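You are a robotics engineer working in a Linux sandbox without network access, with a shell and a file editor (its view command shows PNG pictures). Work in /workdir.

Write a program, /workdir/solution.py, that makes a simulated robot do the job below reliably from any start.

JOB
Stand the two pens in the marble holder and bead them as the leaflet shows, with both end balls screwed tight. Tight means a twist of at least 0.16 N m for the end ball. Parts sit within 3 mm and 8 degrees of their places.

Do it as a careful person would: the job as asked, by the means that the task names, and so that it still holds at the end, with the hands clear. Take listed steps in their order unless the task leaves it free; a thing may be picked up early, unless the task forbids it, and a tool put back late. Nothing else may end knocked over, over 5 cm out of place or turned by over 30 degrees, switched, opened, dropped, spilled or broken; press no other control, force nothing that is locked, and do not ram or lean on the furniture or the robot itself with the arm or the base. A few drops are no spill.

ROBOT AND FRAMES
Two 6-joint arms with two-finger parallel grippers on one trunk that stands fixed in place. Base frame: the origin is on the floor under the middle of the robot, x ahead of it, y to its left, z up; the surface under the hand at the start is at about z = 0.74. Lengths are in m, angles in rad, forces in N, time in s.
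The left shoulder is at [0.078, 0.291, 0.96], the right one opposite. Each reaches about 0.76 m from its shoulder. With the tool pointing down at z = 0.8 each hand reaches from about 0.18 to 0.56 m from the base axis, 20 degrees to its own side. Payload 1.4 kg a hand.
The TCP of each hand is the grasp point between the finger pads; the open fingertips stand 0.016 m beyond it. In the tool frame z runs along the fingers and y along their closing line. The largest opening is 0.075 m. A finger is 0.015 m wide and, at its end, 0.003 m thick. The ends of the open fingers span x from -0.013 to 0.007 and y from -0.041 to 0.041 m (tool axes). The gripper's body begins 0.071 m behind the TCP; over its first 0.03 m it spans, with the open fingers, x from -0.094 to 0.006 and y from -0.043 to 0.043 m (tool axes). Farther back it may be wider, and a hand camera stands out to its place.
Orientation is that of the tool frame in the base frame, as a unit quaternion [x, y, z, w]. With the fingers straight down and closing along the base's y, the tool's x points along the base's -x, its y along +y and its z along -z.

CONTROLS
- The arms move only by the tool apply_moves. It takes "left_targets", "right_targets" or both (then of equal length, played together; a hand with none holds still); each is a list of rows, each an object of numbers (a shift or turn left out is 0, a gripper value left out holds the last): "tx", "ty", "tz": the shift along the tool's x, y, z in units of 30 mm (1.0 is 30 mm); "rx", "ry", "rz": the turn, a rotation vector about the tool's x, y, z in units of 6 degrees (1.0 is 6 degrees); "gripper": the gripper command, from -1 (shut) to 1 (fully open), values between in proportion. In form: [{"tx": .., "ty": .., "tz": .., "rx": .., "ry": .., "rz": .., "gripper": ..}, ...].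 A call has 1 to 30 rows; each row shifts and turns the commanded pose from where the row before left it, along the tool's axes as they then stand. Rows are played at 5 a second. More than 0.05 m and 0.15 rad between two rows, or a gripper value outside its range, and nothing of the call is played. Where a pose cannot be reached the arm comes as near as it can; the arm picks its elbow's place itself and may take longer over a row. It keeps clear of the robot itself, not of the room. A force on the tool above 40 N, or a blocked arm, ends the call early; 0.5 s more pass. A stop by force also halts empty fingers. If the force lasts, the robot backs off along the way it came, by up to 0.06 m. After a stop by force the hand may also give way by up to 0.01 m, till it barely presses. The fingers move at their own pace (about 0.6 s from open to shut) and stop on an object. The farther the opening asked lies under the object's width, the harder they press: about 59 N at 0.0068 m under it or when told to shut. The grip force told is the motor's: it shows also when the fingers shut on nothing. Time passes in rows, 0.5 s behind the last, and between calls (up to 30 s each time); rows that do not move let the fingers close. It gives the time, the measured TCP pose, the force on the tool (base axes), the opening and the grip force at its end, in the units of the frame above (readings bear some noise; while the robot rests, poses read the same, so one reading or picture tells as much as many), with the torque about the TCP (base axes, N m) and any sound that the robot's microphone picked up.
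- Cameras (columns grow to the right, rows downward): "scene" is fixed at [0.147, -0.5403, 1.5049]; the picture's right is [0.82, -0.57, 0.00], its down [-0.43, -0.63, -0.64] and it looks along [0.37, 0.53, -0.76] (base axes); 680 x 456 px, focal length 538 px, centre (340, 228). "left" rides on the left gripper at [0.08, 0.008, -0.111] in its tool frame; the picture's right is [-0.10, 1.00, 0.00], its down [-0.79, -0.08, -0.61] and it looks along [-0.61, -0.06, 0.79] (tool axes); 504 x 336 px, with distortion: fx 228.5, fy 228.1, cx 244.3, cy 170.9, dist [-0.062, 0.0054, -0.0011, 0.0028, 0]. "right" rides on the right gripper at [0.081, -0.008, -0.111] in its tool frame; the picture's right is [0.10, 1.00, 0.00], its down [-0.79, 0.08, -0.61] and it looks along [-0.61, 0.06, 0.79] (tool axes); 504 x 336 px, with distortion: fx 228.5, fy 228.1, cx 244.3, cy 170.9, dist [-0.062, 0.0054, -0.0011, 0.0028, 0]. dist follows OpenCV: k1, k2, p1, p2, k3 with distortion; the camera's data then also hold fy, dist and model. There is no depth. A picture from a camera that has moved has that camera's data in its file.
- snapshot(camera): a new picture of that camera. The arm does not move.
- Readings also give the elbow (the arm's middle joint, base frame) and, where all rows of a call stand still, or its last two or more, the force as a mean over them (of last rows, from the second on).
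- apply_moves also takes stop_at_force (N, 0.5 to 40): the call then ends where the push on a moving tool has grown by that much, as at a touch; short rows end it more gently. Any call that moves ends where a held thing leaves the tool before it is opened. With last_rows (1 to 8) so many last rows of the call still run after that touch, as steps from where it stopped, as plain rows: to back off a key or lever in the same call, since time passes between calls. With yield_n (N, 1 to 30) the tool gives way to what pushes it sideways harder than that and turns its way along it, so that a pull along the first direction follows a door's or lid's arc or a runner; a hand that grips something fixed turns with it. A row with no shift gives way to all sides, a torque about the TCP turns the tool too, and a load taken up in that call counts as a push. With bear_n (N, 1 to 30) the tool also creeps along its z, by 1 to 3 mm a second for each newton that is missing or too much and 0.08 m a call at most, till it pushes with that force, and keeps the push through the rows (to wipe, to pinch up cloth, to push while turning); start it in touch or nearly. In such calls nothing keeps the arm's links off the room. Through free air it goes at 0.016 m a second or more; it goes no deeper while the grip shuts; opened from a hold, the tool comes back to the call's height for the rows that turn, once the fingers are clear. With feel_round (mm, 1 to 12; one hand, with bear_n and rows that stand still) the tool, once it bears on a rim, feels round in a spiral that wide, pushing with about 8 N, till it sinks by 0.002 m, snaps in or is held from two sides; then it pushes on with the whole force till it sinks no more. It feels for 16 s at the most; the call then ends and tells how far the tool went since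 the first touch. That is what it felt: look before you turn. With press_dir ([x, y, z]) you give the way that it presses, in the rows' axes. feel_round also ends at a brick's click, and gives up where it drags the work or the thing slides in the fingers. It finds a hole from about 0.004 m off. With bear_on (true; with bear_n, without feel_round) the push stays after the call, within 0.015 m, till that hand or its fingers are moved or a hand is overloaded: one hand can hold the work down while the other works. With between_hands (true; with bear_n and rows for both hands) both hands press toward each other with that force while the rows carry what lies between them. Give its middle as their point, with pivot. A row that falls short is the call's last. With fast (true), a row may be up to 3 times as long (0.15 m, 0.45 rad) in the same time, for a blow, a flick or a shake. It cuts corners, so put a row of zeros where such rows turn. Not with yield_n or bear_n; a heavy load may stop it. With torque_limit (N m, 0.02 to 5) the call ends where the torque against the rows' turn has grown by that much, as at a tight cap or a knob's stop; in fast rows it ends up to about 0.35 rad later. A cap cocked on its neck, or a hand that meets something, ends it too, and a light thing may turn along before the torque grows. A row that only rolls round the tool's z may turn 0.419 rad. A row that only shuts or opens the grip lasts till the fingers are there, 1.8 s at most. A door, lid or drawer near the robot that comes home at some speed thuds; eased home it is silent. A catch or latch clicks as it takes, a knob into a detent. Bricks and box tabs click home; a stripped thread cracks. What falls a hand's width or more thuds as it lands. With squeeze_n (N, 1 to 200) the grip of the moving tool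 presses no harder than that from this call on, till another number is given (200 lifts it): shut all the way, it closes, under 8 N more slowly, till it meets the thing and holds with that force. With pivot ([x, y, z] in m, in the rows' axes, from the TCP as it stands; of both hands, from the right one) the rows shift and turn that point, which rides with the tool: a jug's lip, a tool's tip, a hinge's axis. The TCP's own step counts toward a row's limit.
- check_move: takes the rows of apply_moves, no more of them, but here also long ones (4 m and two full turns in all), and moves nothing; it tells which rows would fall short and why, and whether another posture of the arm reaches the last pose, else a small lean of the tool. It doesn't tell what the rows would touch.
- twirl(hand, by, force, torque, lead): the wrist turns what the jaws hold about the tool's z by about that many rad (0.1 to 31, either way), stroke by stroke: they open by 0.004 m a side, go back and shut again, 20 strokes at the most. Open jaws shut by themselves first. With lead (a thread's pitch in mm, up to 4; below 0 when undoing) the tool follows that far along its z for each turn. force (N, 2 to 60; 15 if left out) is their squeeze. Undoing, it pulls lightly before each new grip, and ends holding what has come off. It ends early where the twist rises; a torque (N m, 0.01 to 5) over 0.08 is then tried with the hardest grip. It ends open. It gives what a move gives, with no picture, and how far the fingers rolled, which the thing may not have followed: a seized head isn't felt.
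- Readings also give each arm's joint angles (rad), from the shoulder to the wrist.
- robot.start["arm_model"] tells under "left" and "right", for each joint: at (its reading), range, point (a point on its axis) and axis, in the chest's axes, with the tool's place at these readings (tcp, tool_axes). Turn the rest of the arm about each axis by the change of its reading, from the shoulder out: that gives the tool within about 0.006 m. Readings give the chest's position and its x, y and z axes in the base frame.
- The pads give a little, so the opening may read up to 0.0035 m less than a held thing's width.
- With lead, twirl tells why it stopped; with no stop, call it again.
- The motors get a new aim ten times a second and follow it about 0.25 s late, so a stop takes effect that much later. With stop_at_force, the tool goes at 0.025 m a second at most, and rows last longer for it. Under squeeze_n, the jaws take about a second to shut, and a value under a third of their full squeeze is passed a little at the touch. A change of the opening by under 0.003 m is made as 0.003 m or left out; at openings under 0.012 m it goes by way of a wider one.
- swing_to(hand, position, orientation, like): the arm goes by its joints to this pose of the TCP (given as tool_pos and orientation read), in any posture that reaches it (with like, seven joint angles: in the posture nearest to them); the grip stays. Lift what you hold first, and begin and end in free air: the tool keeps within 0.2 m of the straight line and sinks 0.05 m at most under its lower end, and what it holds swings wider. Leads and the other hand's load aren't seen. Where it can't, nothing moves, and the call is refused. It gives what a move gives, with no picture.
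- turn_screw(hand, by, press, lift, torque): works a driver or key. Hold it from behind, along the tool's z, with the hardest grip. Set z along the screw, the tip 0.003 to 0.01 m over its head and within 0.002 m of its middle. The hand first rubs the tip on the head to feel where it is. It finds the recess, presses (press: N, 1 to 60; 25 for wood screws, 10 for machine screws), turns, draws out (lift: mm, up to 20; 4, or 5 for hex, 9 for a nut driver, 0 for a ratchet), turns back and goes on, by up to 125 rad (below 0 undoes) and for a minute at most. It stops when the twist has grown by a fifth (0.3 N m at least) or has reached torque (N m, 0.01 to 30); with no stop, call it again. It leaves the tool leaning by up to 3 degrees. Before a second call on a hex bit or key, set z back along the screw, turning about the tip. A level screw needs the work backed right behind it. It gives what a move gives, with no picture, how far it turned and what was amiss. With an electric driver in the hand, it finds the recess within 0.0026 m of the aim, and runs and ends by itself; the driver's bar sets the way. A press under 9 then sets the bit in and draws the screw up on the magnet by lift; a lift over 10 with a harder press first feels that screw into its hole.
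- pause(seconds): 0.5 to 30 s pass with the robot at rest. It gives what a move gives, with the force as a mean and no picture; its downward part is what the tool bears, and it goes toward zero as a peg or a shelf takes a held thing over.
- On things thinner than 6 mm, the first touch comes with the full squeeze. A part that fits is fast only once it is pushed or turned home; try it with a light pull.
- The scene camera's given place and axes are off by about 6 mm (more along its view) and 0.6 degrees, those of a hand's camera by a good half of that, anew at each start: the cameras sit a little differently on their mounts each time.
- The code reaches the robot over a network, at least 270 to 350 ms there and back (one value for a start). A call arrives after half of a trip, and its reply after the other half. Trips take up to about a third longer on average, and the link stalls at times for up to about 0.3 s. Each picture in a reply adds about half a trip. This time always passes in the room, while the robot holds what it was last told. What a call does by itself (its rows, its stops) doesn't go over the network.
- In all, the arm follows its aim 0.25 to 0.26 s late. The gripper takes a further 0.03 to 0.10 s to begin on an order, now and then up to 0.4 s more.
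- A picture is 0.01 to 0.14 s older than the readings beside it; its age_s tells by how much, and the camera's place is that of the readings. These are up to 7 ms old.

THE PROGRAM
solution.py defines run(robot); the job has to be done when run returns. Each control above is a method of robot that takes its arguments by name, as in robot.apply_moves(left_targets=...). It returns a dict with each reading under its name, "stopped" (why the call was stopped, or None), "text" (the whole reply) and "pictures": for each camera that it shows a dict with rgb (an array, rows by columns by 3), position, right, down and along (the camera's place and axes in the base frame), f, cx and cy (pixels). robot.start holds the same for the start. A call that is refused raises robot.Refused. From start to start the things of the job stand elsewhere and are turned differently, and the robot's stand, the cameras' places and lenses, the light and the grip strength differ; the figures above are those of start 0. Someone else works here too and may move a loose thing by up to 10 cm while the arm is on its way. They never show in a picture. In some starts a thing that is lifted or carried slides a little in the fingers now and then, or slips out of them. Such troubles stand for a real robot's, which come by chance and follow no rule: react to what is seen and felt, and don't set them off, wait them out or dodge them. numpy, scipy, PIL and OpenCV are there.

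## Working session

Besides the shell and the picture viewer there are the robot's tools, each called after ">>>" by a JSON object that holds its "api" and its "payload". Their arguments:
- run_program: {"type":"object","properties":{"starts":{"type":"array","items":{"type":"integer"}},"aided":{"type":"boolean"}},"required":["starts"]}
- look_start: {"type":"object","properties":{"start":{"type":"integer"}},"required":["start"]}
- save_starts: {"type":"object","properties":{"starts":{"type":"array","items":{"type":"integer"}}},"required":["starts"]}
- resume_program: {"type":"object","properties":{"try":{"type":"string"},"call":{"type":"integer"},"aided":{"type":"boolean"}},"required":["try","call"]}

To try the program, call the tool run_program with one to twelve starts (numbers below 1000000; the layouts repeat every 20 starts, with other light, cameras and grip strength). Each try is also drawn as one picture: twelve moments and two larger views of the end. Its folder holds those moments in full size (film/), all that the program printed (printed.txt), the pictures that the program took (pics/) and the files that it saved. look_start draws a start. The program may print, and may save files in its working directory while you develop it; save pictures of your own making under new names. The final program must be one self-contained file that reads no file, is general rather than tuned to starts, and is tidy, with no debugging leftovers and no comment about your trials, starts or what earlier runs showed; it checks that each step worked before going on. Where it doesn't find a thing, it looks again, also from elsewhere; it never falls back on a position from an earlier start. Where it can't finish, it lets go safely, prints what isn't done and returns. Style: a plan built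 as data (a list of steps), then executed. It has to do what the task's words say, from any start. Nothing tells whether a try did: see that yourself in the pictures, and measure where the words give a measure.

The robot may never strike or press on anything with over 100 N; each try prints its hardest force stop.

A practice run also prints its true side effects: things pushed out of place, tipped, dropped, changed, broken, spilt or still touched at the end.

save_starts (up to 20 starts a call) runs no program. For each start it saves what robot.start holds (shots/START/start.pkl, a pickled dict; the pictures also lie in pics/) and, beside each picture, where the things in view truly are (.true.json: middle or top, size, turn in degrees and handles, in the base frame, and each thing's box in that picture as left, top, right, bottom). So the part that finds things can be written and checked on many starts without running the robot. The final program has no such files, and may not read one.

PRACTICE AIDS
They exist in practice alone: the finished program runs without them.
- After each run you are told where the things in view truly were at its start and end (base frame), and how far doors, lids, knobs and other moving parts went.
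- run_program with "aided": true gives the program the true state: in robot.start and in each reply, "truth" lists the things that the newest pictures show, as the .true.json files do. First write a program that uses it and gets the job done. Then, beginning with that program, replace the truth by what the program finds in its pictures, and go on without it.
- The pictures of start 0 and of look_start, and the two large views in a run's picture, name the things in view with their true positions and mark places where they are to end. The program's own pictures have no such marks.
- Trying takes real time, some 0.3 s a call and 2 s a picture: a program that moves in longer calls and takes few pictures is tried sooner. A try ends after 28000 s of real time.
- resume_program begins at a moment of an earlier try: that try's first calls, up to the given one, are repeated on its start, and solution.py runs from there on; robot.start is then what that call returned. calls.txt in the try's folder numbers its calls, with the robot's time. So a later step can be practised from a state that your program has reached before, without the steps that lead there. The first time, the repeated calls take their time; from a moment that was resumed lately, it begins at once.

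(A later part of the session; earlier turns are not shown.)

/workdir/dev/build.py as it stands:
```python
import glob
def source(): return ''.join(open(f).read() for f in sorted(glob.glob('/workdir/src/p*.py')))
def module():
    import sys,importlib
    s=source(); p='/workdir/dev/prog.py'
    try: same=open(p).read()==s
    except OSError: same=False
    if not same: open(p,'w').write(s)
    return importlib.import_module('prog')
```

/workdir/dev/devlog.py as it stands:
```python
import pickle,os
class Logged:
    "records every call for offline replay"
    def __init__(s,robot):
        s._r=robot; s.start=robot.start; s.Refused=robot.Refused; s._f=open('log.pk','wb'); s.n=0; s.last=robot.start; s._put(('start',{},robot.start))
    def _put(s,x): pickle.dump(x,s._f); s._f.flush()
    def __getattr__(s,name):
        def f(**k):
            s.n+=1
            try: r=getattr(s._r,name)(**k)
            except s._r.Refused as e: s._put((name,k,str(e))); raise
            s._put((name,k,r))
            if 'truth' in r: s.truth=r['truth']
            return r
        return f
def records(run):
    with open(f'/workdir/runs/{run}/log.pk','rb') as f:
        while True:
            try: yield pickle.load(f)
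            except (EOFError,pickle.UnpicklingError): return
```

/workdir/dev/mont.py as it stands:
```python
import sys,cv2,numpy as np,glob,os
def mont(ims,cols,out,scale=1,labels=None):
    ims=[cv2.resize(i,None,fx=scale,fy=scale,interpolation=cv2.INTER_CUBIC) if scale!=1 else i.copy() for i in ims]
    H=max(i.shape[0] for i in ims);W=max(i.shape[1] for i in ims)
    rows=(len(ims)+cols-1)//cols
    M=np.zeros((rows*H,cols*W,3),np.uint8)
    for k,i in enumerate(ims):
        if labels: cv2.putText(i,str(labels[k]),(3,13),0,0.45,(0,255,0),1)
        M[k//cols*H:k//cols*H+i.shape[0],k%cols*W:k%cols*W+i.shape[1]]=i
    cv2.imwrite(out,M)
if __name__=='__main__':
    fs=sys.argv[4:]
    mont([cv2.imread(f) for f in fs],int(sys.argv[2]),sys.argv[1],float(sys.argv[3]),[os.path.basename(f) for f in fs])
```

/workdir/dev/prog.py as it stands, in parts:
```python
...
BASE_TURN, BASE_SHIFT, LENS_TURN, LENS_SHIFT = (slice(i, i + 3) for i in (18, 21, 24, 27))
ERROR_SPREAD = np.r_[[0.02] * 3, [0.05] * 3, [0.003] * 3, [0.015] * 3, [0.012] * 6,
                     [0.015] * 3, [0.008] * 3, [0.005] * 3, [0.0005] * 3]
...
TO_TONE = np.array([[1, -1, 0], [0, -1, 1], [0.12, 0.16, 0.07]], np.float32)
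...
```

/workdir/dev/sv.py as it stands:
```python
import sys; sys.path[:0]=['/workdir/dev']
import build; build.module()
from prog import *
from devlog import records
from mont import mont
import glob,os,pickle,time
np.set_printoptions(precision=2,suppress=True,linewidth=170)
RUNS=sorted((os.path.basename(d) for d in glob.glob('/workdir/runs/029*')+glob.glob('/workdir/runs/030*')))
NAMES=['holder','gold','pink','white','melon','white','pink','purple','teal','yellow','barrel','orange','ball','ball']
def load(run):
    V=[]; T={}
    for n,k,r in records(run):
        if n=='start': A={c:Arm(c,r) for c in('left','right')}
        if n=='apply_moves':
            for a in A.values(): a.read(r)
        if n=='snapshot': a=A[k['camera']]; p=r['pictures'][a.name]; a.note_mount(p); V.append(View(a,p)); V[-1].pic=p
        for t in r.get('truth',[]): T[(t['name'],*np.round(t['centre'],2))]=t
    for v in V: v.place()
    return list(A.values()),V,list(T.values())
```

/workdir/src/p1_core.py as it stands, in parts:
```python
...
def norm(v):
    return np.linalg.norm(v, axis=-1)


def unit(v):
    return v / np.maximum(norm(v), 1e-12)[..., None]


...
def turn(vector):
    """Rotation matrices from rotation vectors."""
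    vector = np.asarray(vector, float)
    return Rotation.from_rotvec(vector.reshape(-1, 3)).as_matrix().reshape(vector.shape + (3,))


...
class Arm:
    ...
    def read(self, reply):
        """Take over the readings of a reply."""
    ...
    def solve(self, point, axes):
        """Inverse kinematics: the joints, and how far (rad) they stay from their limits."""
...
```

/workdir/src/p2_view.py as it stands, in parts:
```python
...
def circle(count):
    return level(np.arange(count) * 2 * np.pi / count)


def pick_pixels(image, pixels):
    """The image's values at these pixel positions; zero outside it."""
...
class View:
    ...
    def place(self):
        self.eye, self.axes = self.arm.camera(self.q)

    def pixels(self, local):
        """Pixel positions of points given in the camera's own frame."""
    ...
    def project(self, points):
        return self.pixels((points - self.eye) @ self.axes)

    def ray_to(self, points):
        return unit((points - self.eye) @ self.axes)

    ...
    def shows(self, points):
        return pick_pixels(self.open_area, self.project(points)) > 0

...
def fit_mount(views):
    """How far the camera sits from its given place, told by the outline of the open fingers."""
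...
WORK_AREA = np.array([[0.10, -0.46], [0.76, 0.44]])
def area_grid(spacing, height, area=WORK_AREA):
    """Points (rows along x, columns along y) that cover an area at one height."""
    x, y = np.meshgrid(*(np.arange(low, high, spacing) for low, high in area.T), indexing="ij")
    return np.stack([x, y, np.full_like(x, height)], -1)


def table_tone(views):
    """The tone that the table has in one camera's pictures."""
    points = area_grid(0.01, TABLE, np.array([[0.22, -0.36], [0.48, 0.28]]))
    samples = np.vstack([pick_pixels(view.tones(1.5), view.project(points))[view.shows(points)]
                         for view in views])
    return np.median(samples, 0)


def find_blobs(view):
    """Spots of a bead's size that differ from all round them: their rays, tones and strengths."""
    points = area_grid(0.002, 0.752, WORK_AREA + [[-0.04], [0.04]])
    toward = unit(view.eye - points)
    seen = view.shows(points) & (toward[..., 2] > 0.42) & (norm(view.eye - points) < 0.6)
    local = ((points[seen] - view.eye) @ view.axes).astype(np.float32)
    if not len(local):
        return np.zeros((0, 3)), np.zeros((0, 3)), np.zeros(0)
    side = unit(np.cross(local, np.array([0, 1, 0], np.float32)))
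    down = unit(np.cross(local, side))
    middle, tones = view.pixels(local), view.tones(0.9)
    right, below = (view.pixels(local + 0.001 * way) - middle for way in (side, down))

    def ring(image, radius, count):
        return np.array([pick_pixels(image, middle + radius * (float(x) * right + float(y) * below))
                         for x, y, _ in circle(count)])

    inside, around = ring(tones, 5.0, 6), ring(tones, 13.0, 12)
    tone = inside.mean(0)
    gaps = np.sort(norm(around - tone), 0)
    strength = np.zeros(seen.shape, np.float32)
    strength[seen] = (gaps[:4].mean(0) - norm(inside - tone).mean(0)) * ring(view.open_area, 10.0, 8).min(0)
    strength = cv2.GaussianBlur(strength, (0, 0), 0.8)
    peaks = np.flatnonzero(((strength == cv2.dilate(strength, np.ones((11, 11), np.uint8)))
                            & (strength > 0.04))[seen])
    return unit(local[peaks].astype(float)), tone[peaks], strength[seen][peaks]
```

View /workdir/tmp/a.png

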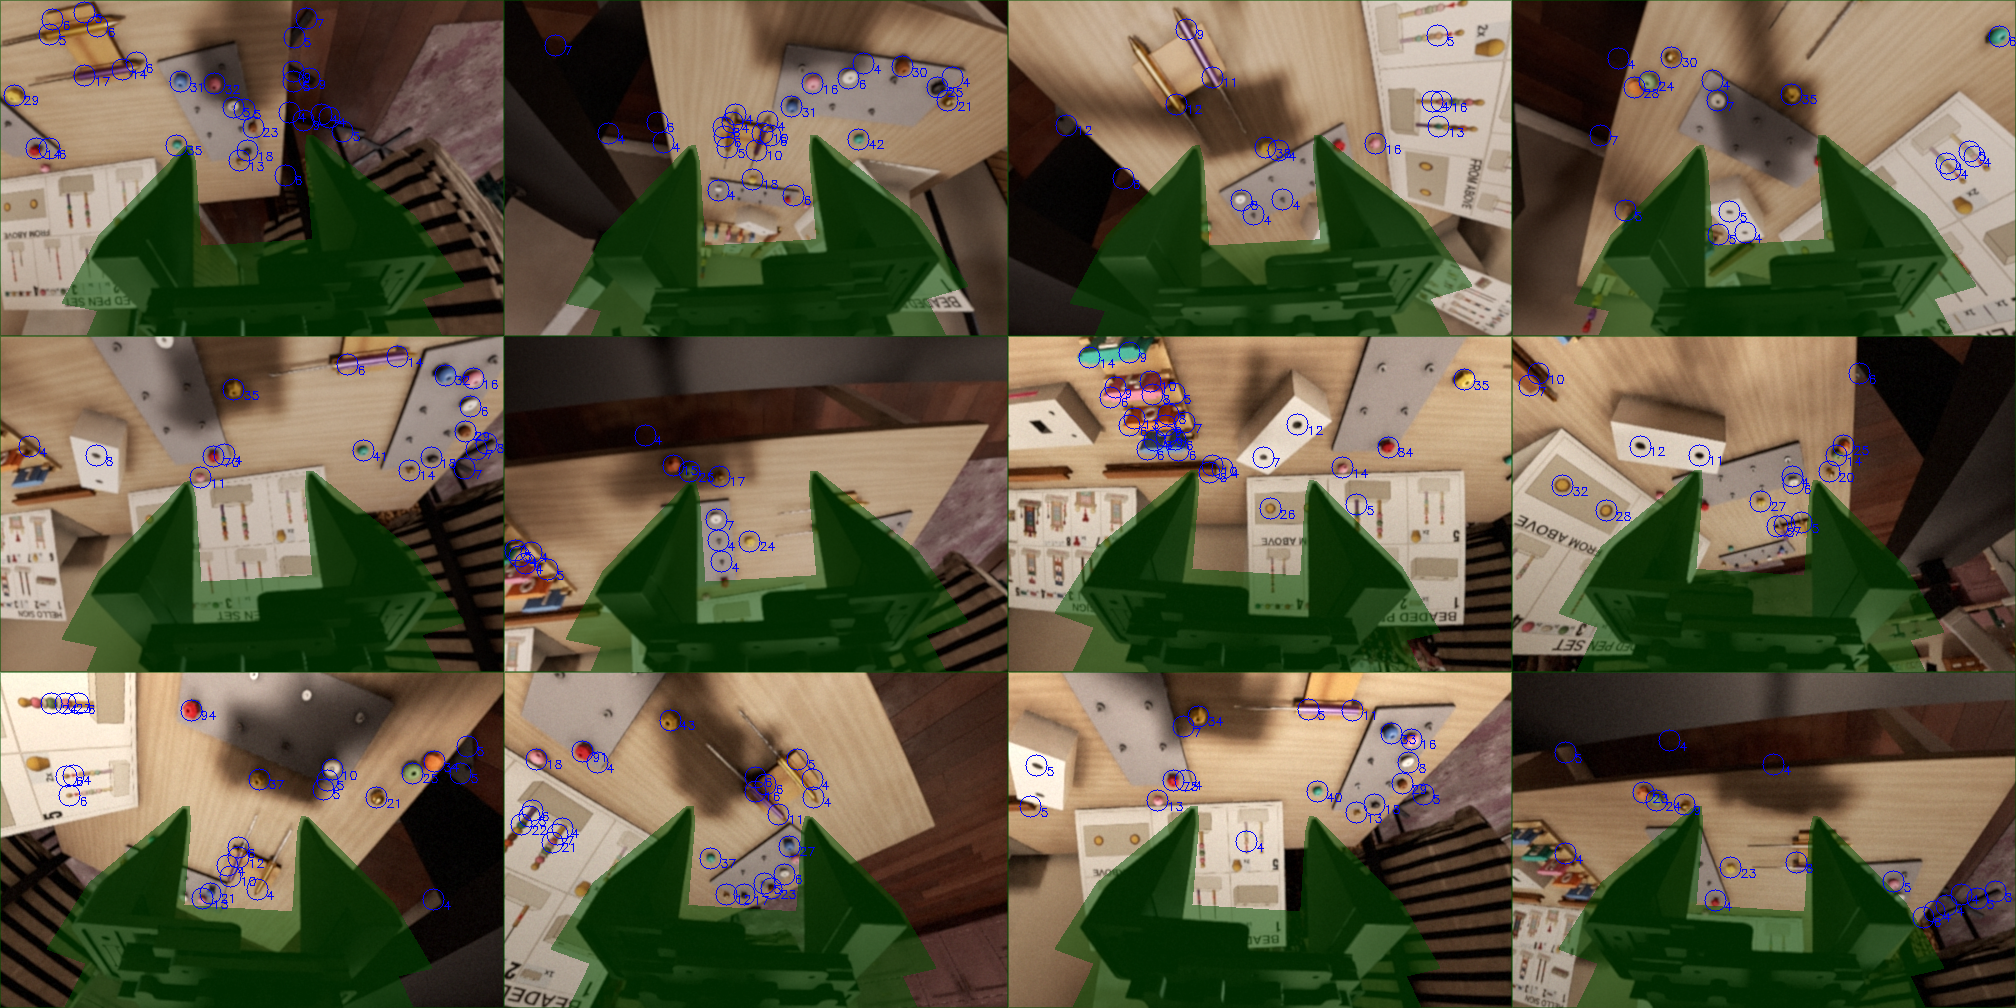

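```bash
cd /workdir; cat > src/p3_calib.py <<'E'


# ----------------------------------------------------------------------------------------------
# Calibration
# ----------------------------------------------------------------------------------------------

PIXEL = 1 / 228


@dataclass(eq=False)
class Mark:
    """A point of the scene that pictures are tied to, with what is known about its height."""
    place: np.ndarray
    height: float = 0.753
    height_spread: float = 0.008
    sightings: list = field(default_factory=list)


class Calibration:
    """Fits the arms' errors and the places of the marks to everything that has been sighted."""

    def __init__(self, arms):
        self.arms = arms
        self.views = []
        self.marks = []
        self.size = 2 * len(ERROR_SPREAD)

    def sight(self, views, rays, points):
        """Arm.sight for rays from pictures of both arms."""
        miss, by_point = np.zeros((len(rays), 2)), np.zeros((len(rays), 2, 3))
        by_error = np.zeros((len(rays), 2, 2, len(ERROR_SPREAD)))
        for i, arm in enumerate(self.arms):
            own = np.array([view.arm is arm for view in views])
            if own.any():
                miss[own], by_point[own], by_error[own, :, i] = arm.sight(
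                    np.array([view.q for view in views])[own], rays[own], points[own])
        return miss, by_point, by_error.reshape(len(rays), 2, -1)

    def correct(self, matrix, slope):
        """One Gauss-Newton step. The first unknowns are the errors; the steps of the others are returned."""
        spread = np.tile(ERROR_SPREAD, 2)
        matrix[:self.size, :self.size] += np.diag(spread**-2)
        slope[:self.size] += np.concatenate([a.error - a.expected_error for a in self.arms]) / spread**2
        step = -np.linalg.solve(matrix, slope)
        for arm, part in zip(self.arms, np.split(step[:self.size], 2)):
            arm.error += part
        for view in self.views:
            view.place()
        return step[self.size:]

    def bootstrap(self, views):
        """Draw blobs of like tone from different pictures together, and make marks of them."""
        found = [(view, *blob) for view in views for blob in zip(*find_blobs(view)) if blob[2] > 0.11]
        owners, rays, tones, strengths = (np.array(column) for column in zip(*found))
        trust = np.minimum(strengths, 0.3)**2
        alike = (np.exp(-(norm((tones[:, None] - tones) * [1, 1, 0.4]) / 0.25)**2)
                 * np.sqrt(np.outer(trust, trust)) / 0.09 * (owners[:, None] != owners))
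        for radius in np.geomspace(0.035, 0.003, 25):
            ways = np.array([view.axes @ ray for view, ray in zip(owners, rays)])
            eyes = np.array([view.eye for view in owners])
            ground = eyes + ways * ((0.752 - eyes[:, 2]) / ways[:, 2])[:, None]
            _, by_point, by_error = self.sight(owners, rays, ground)
            moves = -np.linalg.solve(by_point[..., :2], by_error)
            pull = alike * np.exp(-0.5 * (norm(ground[:, None] - ground) / radius)**2)
            shared = pull / np.sqrt(np.outer(pull.sum(1) + 1, pull.sum(1) + 1))
            web = (np.diag(shared.sum(1)) - shared) / radius**2
            self.correct(sum(moves[:, k].T @ web @ moves[:, k] for k in (0, 1)),
                         sum(moves[:, k].T @ web @ ground[:, k] for k in (0, 1)))
        free = np.ones(len(ground), bool)
        for seed in np.argsort(-pull.sum(1)):
            group = np.flatnonzero(free & (alike[seed] > 0.03) & (norm(ground - ground[seed]) < 0.007))
            if free[seed] and len(group) >= 3:
                group = np.r_[seed, group]
                free[norm(ground - ground[seed]) < 0.012] = False
                self.marks.append(Mark(ground[group].mean(0),
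                                       sightings=[(owners[i], rays[i], 1.0) for i in group]))
        return self.adjust(6)

    def adjust(self, rounds=2):
        """Bundle adjustment, robust to wrong sightings. Returns the median miss in pixels."""
        index, views, rays, spread = (np.array(column) for column in zip(*(
            (i, *sighting) for i, mark in enumerate(self.marks) for sighting in mark.sightings)))
        heights, give = np.array([(mark.height, mark.height_spread) for mark in self.marks]).T
        for _ in range(rounds):
            places = np.array([mark.place for mark in self.marks])
            miss, by_point, by_error = self.sight(views, rays, places[index])
            by_marks = np.zeros((len(rays), 2, len(places), 3))
            by_marks[np.arange(len(rays)), :, index] = by_point
            weight = 1 / np.hypot(spread * PIXEL, norm(miss) / 1.5)
            rows = np.dstack([by_error, by_marks.reshape(len(rays), 2, -1)]) * weight[:, None, None]
            rows = rows.reshape(2 * len(rays), -1)
            matrix, slope = rows.T @ rows, rows.T @ (miss * weight[:, None]).ravel()
            firmness = np.c_[np.full((len(places), 2), 0.03**-2), give**-2]
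            matrix[self.size:, self.size:] += np.diag(firmness.ravel())
            slope[self.size + 2::3] += (places[:, 2] - heights) / give**2
            for mark, step in zip(self.marks, self.correct(matrix, slope).reshape(-1, 3)):
                mark.place = mark.place + step
        return np.median(norm(miss)) / PIXEL
E
cat >> dev/sv.py <<'E'
def boot(run,frompic=False):
    A,V,T=load(run); C=Calibration(A); C.views=V
    if frompic:
        for v in V:
            p=v.pic; L=np.stack([p[k] for k in('right','down','along')],-1); m,Lm=v.arm.mount_read; ax=Rotation.from_matrix(L@Lm.T).as_matrix(); v.q=v.arm.solve(p['position']-ax@m,ax)[0]
    for a in A:
        vs=[v for v in V if v.arm is a]; a.error[LENS_SHIFT]=a.expected_error[LENS_SHIFT]=fit_mount(vs); [v.place() for v in vs]; a.table_tone=table_tone(vs)
    e=C.bootstrap(V)
    return A,V,T,C,e
def beads(T): return [t for t in T if t['name'].endswith(('bead','ball')) and t['centre'][1]>-.42]
def align(P,X):
    "planar rigid map of estimates P onto truth X"
    R=np.eye(2); t=np.zeros(2)
    for th in(.04,.02,.008,.005):
        Q=P[:,:2]@R.T+t; D=norm(Q[:,None]-X[:,:2]); j=D.argmin(0); ok=D.min(0)<th
        if ok.sum()<3: break
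        a=P[j[ok],:2]; b=X[ok,:2]; H=(a-a.mean(0)).T@(b-b.mean(0)); an=np.arctan2(H[0,1]-H[1,0],H[0,0]+H[1,1]); R=turn([0,0,an])[:2,:2]; t=b.mean(0)-R@a.mean(0)
    R3=turn([0,0,np.arctan2(R[1,0],R[0,0])]); return R3,np.r_[t,0]
E
cat > dev/t10.py <<'E'
from sv import *
for run in RUNS:
    t0=time.time(); A,V,T,C,e=boot(run,len(sys.argv)>1); P=np.array([m.place for m in C.marks]); X=np.array([t['centre'] for t in beads(T)])
    R,t=align(P,X); Q=P@R.T+t; D=norm(Q[:,None,:2]-X[:,:2]); ok=D.min(0)<.005; d=(Q[D.argmin(0)]-X)[ok]*1e3
    print(run,'px %.2f'%e,len(P),'hit',ok.sum(),len(X),'rms xy %.1f'%np.sqrt((d[:,:2]**2).sum(1).mean()),'z %.1f %.1f'%(d[:,2].mean(),d[:,2].std()),'yaw %.1f'%np.degrees(np.arctan2(R[1,0],R[0,0])),((Q-P).mean(0)*1e3)[:2].round(),'t%.1f'%(time.time()-t0))
E
python3 dev/t10.py
```

```text
029_start40 px 0.47 13 hit 10 13 rms xy 2.2 z 0.2 1.9 yaw -0.3 [-2. -2.] t1.8
029_start41 px 0.59 12 hit 11 14 rms xy 0.8 z 0.6 2.2 yaw -0.7 [10. -3.] t1.8
029_start42 px 0.41 14 hit 12 14 rms xy 1.8 z -1.2 2.7 yaw 0.8 [10.  6.] t1.7
029_start43 px 0.59 11 hit 8 13 rms xy 0.9 z 2.5 1.7 yaw -0.0 [ 1. -1.] t1.8
029_start44 px 0.45 13 hit 11 13 rms xy 1.6 z 0.2 1.7 yaw -1.0 [-5. -7.] t1.8
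029_start45 px 0.42 13 hit 11 13 rms xy 1.9 z -0.5 2.5 yaw -0.4 [ 7. -1.] t1.8
029_start46 px 0.52 13 hit 11 13 rms xy 1.4 z -0.8 1.5 yaw 0.1 [-3.  1.] t1.9
029_start47 px 0.48 13 hit 10 13 rms xy 2.2 z 1.3 1.8 yaw 0.7 [3. 6.] t1.9
029_start48 px 0.57 11 hit 9 13 rms xy 2.5 z 2.2 2.0 yaw 0.4 [-3.  6.] t1.9
029_start49 px 0.55 12 hit 12 14 rms xy 1.1 z 0.6 2.3 yaw -0.7 [ 5. -5.] t1.9
030_start50 px 0.43 10 hit 10 14 rms xy 0.8 z 0.7 2.4 yaw -0.5 [0. 1.] t2.0
030_start51 px 0.56 10 hit 8 13 rms xy 1.3 z 1.8 2.2 yaw 0.1 [ 3. -1.] t1.9
030_start52 px 0.49 14 hit 12 14 rms xy 0.9 z -1.6 2.0 yaw 0.7 [2. 5.] t2.0
030_start53 px 0.48 15 hit 13 14 rms xy 1.8 z -0.7 2.2 yaw 0.3 [19. -1.] t1.9
030_start54 px 0.46 12 hit 10 13 rms xy 2.0 z 0.6 2.4 yaw -1.1 [-1. -7.] t1.9
030_start55 px 0.53 13 hit 12 14 rms xy 1.3 z -0.3 2.9 yaw 0.2 [13.  0.] t2.0
030_start56 px 0.40 12 hit 8 12 rms xy 1.7 z -1.0 1.5 yaw -0.5 [-10.  -4.] t1.9
030_start57 px 0.40 13 hit 11 13 rms xy 2.2 z -0.3 3.2 yaw 1.5 [ 3. 12.] t1.9
030_start58 px 0.58 11 hit 9 13 rms xy 1.8 z -0.4 1.5 yaw 0.3 [-3.  2.] t2.0
030_start59 px 0.47 9 hit 6 13 rms xy 1.8 z 1.0 1.9 yaw -0.8 [ 1. -6.] t1.9
```

```bash
cd /workdir; python3 - <<'E'
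s=open('src/p2_view.py').read()
i=s.index('def find_blobs')
s=s[:i]+'''def blob_map(view, points):
    """For a grid of points: which are in sight, how much a ball of a bead's size there stands out
    from all round it, and its tone, with the lightness counted from that of its surroundings."""
    seen = view.shows(points) & (unit(view.eye - points)[..., 2] > 0.42) & (norm(view.eye - points) < 0.6)
    strength, tone = np.zeros(seen.shape, np.float32), np.zeros(points.shape, np.float32)
    if not seen.any():
        return seen, strength, tone
    local = ((points[seen] - view.eye) @ view.axes).astype(np.float32)
    side = unit(np.cross(local, np.array([0, 1, 0], np.float32)))
    middle, tones = view.pixels(local), view.tones(0.9)
    right, below = (view.pixels(local + 0.001 * way) - middle for way in (side, unit(np.cross(local, side))))

    def ring(image, millimetres, count):
        return np.array([pick_pixels(image, middle + millimetres * (float(x) * right + float(y) * below))
                         for x, y, _ in circle(count)])

    inside, around = ring(tones, 5, 6), ring(tones, 13, 12)
    mean = inside.mean(0)
    strength[seen] = np.sort(norm(around - mean), 0)[:4].mean(0) - norm(inside - mean).mean(0)
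    mean[:, 2] -= np.median(around[..., 2], 0)
    tone[seen] = mean
    seen[seen.copy()] = ring(view.open_area, 10, 8).min(0) > 0
    return seen, strength * seen, tone


def peaks(image, least, span):
    """Where an image is above a level and the highest within a span of cells."""
    return (image == cv2.dilate(image, np.ones((span, span), np.uint8))) & (image > least)


def find_blobs(view):
    """The rays, tones and strengths of the clear blobs in one picture."""
    points = area_grid(0.002, 0.752, WORK_AREA + [[-0.04], [0.04]])
    _, strength, tone = blob_map(view, points)
    found = peaks(cv2.GaussianBlur(strength, (0, 0), 0.8), 0.11, 11)
    return view.ray_to(points[found]), tone[found], strength[found]


def find_candidates(views, area=WORK_AREA):
    """Places where the pictures agree on a blob, with its tone and strength."""
    layers = []
    for height in (0.7485, 0.7595, 0.7705):
        points = area_grid(0.002, height, area)
        count, total, tones = 0, 0, 0
        for view in views:
            seen, strength, tone = blob_map(view, points)
            weight = seen * np.minimum(1, 0.33 / norm(view.eye - points))**2
            count, total = count + weight, total + weight * strength
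            tones = tones + (weight * (np.maximum(strength, 0) + 1e-4))[..., None] * np.dstack([tone, seen])
        layers.append(np.dstack([points, tones[..., :3] / (tones[..., 3:] + 1e-9),
                                 cv2.GaussianBlur(total / (count + 0.7), (0, 0), 0.8), count]))
    layers = np.array(layers)
    best = np.take_along_axis(layers, layers[..., 6].argmax(0)[None, ..., None], 0)[0]
    found = best[peaks(np.ascontiguousarray(best[..., 6]), 0.015, 13) & (best[..., 2] < 0.77)]
    return found
'''
open('src/p2_view.py','w').write(s)
s=open('src/p3_calib.py').read()
s=s.replace(" for blob in zip(*find_blobs(view)) if blob[2] > 0.11]"," for blob in zip(*find_blobs(view))]").replace("[1, 1, 0.4]","[1, 1, 0.5]")
open('src/p3_calib.py','w').write(s)
E
cat >> dev/sv.py <<'E'
def label(run,T):
    "kind names for truth things, by the order in the start's truth list"
    import json
    lay=int(run.split('start')[1])%20; best=[]
    for n,k,r in records(run):
        tr=r.get('truth',[])
        if len(tr)>=14 and [t['name'].split()[0] for t in tr[:14]]=='marble beadable round disc melon disc round beadable round hexagon barrel hexagon end end'.split(): best=tr[:14]; break
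    for t in T:
        t['kind']=t['name']
        if t['name']=='spare bead': t['kind']='black' if t['size'][2]<.012 else 'red' if t['size'][0]>.019 else 'blue'
        for nm,b in zip(NAMES,best):
            if norm(np.array(t['centre'])-b['centre'])<.004: t['kind']=nm
    return bool(best)
E
cat > dev/t11.py <<'E'
from sv import *
out=[]
for run in RUNS:
    t0=time.time(); A,V,T,C,e=boot(run); ok=label(run,T); B=beads(T); X=np.array([t['centre'] for t in B]); R,t=align(np.array([m.place for m in C.marks]),X)
    F=find_candidates(V); Q=F[:,:3]@R.T+t; D=norm(Q[:,None,:2]-X[:,:2])
    print(run,ok,'px %.2f'%e,len(F),'missed',[(b['kind'],b['centre']) for b,d in zip(B,D.min(0)) if d>.007],'t%.1f'%(time.time()-t0))
    for f,q,d in zip(F,Q,D): out.append((run,B[d.argmin()]['kind'] if d.min()<.007 else 'none',f,q))
pickle.dump(out,open('/workdir/tmp/cand.pkl','wb'))
for k in sorted({o[1] for o in out}):
    F=np.array([o[2] for o in out if o[1]==k])[:,3:]; print('%-8s'%k,len(F),'mean',F.mean(0),'sd',F.std(0)[:3],'min',F.min(0),'max',F.max(0)[:4])
E
python3 dev/t11.py
```

```text
029_start40 True px 0.47 52 missed [] t6.5
029_start41 True px 0.62 70 missed [('blue', [0.284, 0.206, 0.763])] t5.9
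029_start42 True px 0.44 61 missed [] t5.8
029_start43 True px 0.59 46 missed [('white', [0.404, -0.278, 0.759]), ('blue', [0.365, 0.062, 0.763])] t5.9
029_start44 True px 0.43 52 missed [] t4.9
029_start45 True px 0.42 54 missed [] t5.6
029_start46 True px 0.52 49 missed [] t6.3
029_start47 True px 0.48 52 missed [('white', [0.425, 0.219, 0.759]), ('white', [0.375, -0.131, 0.759]), ('blue', [0.368, 0.159, 0.763]), ('red', [0.554, -0.141, 0.763])] t6.3
029_start48 True px 0.53 50 missed [('white', [0.484, 0.277, 0.759]), ('white', [0.43, -0.096, 0.759]), ('blue', [0.425, 0.221, 0.763])] t6.2
029_start49 True px 0.59 69 missed [('blue', [0.265, 0.162, 0.763])] t6.3
030_start50 True px 0.43 69 missed [('white', [0.325, 0.168, 0.759]), ('white', [0.265, -0.192, 0.759]), ('blue', [0.265, 0.112, 0.763])] t6.2
030_start51 True px 0.56 54 missed [('white', [0.396, 0.242, 0.759]), ('white', [0.315, -0.142, 0.759]), ('blue', [0.327, 0.198, 0.763]), ('red', [0.495, -0.142, 0.763])] t6.2
030_start52 True px 0.49 71 missed [] t6.0
030_start53 True px 0.49 71 missed [] t6.3
030_start54 True px 0.48 61 missed [('white', [0.389, 0.257, 0.759])] t6.1
030_start55 True px 0.55 74 missed [('white', [0.291, -0.079, 0.759])] t6.3
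030_start56 True px 0.40 56 missed [('ball', [0.636, 0.032, 0.749])] t6.0
030_start57 True px 0.39 59 missed [] t6.1
030_start58 True px 0.59 42 missed [] t6.1
030_start59 True px 0.43 50 missed [('white', [0.454, -0.254, 0.759]), ('blue', [0.393, 0.073, 0.763])] t6.0
ball     39 mean [ 0.19 -0.47 -0.17  0.22  7.22] sd [0.04 0.09 0.03] min [ 0.09 -0.6  -0.23  0.05  2.18] max [ 0.27 -0.23 -0.1   0.32]
barrel   20 mean [ 0.34 -0.29 -0.26  0.25  7.68] sd [0.03 0.05 0.04] min [ 0.27 -0.38 -0.32  0.16  3.04] max [ 0.39 -0.2  -0.19  0.31]
black    7 mean [-0.    0.1  -0.35  0.15  7.69] sd [0.02 0.03 0.02] min [-0.04  0.06 -0.37  0.14  5.99] max [ 0.03  0.14 -0.3   0.17]
blue     12 mean [-0.34  0.51 -0.17  0.24  7.85] sd [0.03 0.04 0.02] min [-0.39  0.45 -0.21  0.19  5.32] max [-0.3   0.57 -0.14  0.33]
melon    20 mean [-0.25 -0.16 -0.02  0.15  6.42] sd [0.04 0.05 0.03] min [-0.3  -0.26 -0.07  0.06  1.89] max [-0.18 -0.07  0.02  0.22]
none     919 mean [ 0.14 -0.08 -0.07  0.03  3.28] sd [0.15 0.21 0.13] min [-0.86 -0.54 -0.53  0.02  0.3 ] max [1.04 0.46 0.35 0.59]
orange   20 mean [ 0.4  -0.39 -0.07  0.25  6.63] sd [0.07 0.04 0.05] min [ 0.3  -0.45 -0.13  0.09  3.3 ] max [ 0.57 -0.31  0.04  0.4 ]
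pink     40 mean [0.28 0.22 0.01 0.15 6.55] sd [0.08 0.03 0.04] min [ 0.16  0.15 -0.06  0.05  1.9 ] max [0.45 0.26 0.15 0.23]
red      17 mean [ 1.08  0.19 -0.26  0.63  7.54] sd [0.08 0.02 0.02] min [ 0.93  0.15 -0.29  0.35  2.22] max [ 1.22  0.24 -0.22  0.84]
teal     20 mean [-0.81  0.03 -0.14  0.47  6.4 ] sd [0.07 0.03 0.04] min [-0.95 -0.05 -0.22  0.33  2.12] max [-0.68  0.09 -0.06  0.63]
white    28 mean [-0.1   0.14  0.17  0.06  7.21] sd [0.02 0.02 0.05] min [-0.14  0.09  0.1   0.02  4.07] max [-0.05  0.18  0.29  0.13]
yellow   20 mean [ 0.07 -0.59  0.01  0.28  6.46] sd [0.03 0.04 0.03] min [ 0.   -0.68 -0.05  0.23  4.33] max [ 0.13 -0.51  0.06  0.36]
```

```bash
cd /workdir; cat > dev/t12.py <<'E'
from sv import *
out=[]
for i in (1,5,19,10):
    A,V,T,C,e=boot(RUNS[i])
    for h,pc in((.75,50),(.796,30)):
        P=area_grid(.002,h,WORK_AREA+[[0],[.06]]); S=[]
        for v in V:
            t=pick_pixels(v.tones(.8),v.project(P)); ok=v.shows(P)&(unit(v.eye-P)[...,2]>.3)
            wood=ok&(norm(t[...,:2])<.07)
            t[...,2]-=np.median(t[wood][:,2]); t[~ok]=np.nan; S.append(t)
        M=np.nan_to_num(np.nanpercentile(np.array(S)[:,::1,::1],pc,axis=0)) if 0 else None
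        S=np.sort(np.array(S),0); n=(~np.isnan(S)).sum(0); M=np.nan_to_num(np.take_along_axis(S,(n*(.5,.5,pc/100)).astype(int)[None],0)[0])
        rgb=np.exp((M+A[0].table_tone)@np.linalg.inv(TO_TONE).T)-16
        out.append(np.clip(rgb,0,255).astype(np.uint8)[::-1,::-1,::-1])
    H=[t for t in T if 'marble' in t['name']][0]; k=((np.array(H['centre'][:2])-WORK_AREA[0])/.002).astype(int); print(M[k[0],k[1]],[t for t in T if 'eaf' in t['name'] or 'board' in t['name']])
mont(out,4,'/workdir/tmp/a.png')
E
python3 dev/t12.py
```

```text
[-0.1   0.18  0.08] [{'name': 'bead board', 'centre': [0.375, 0.23, 0.751], 'size': [0.104, 0.23, 0.022], 'yaw': -92.0, 'tilt': 0, 'foot_top_z': [0.74, 0.761]}, {'name': 'bead board', 'centre': [0.405, -0.12, 0.751], 'size': [0.104, 0.23, 0.022], 'yaw': -90.0, 'tilt': 0, 'foot_top_z': [0.74, 0.761]}]
[-0.14  0.17  0.12] [{'name': 'bead board', 'centre': [0.543, 0.246, 0.751], 'size': [0.104, 0.23, 0.022], 'yaw': -85.0, 'tilt': 0, 'foot_top_z': [0.74, 0.761]}, {'name': 'bead board', 'centre': [0.457, -0.121, 0.751], 'size': [0.104, 0.23, 0.022], 'yaw': -91.0, 'tilt': 0, 'foot_top_z': [0.74, 0.761]}]
[-0.16  0.19  0.13] [{'name': 'bead board', 'centre': [0.479, 0.11, 0.751], 'size': [0.104, 0.23, 0.022], 'yaw': -84.0, 'tilt': 0, 'foot_top_z': [0.74, 0.761]}, {'name': 'bead board', 'centre': [0.543, -0.285, 0.751], 'size': [0.104, 0.23, 0.022], 'yaw': -92.0, 'tilt': 0, 'foot_top_z': [0.74, 0.761]}]
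[-0.1   0.14  0.08] [{'name': 'bead board', 'centre': [0.355, 0.14, 0.751], 'size': [0.104, 0.23, 0.022], 'yaw': -90.0, 'tilt': 0, 'foot_top_z': [0.74, 0.761]}, {'name': 'bead board', 'centre': [0.355, -0.22, 0.751], 'size': [0.104, 0.23, 0.022], 'yaw': -90.0, 'tilt': 0, 'foot_top_z': [0.74, 0.761]}, {'name': 'leaflet', 'centre': [0.626, -0.079, 0.873], 'size': [0.42, 0.193, 0.265], 'yaw': -87.0, 'tilt': 0, 'foot_top_z': [0.74, 1.005]}]
```

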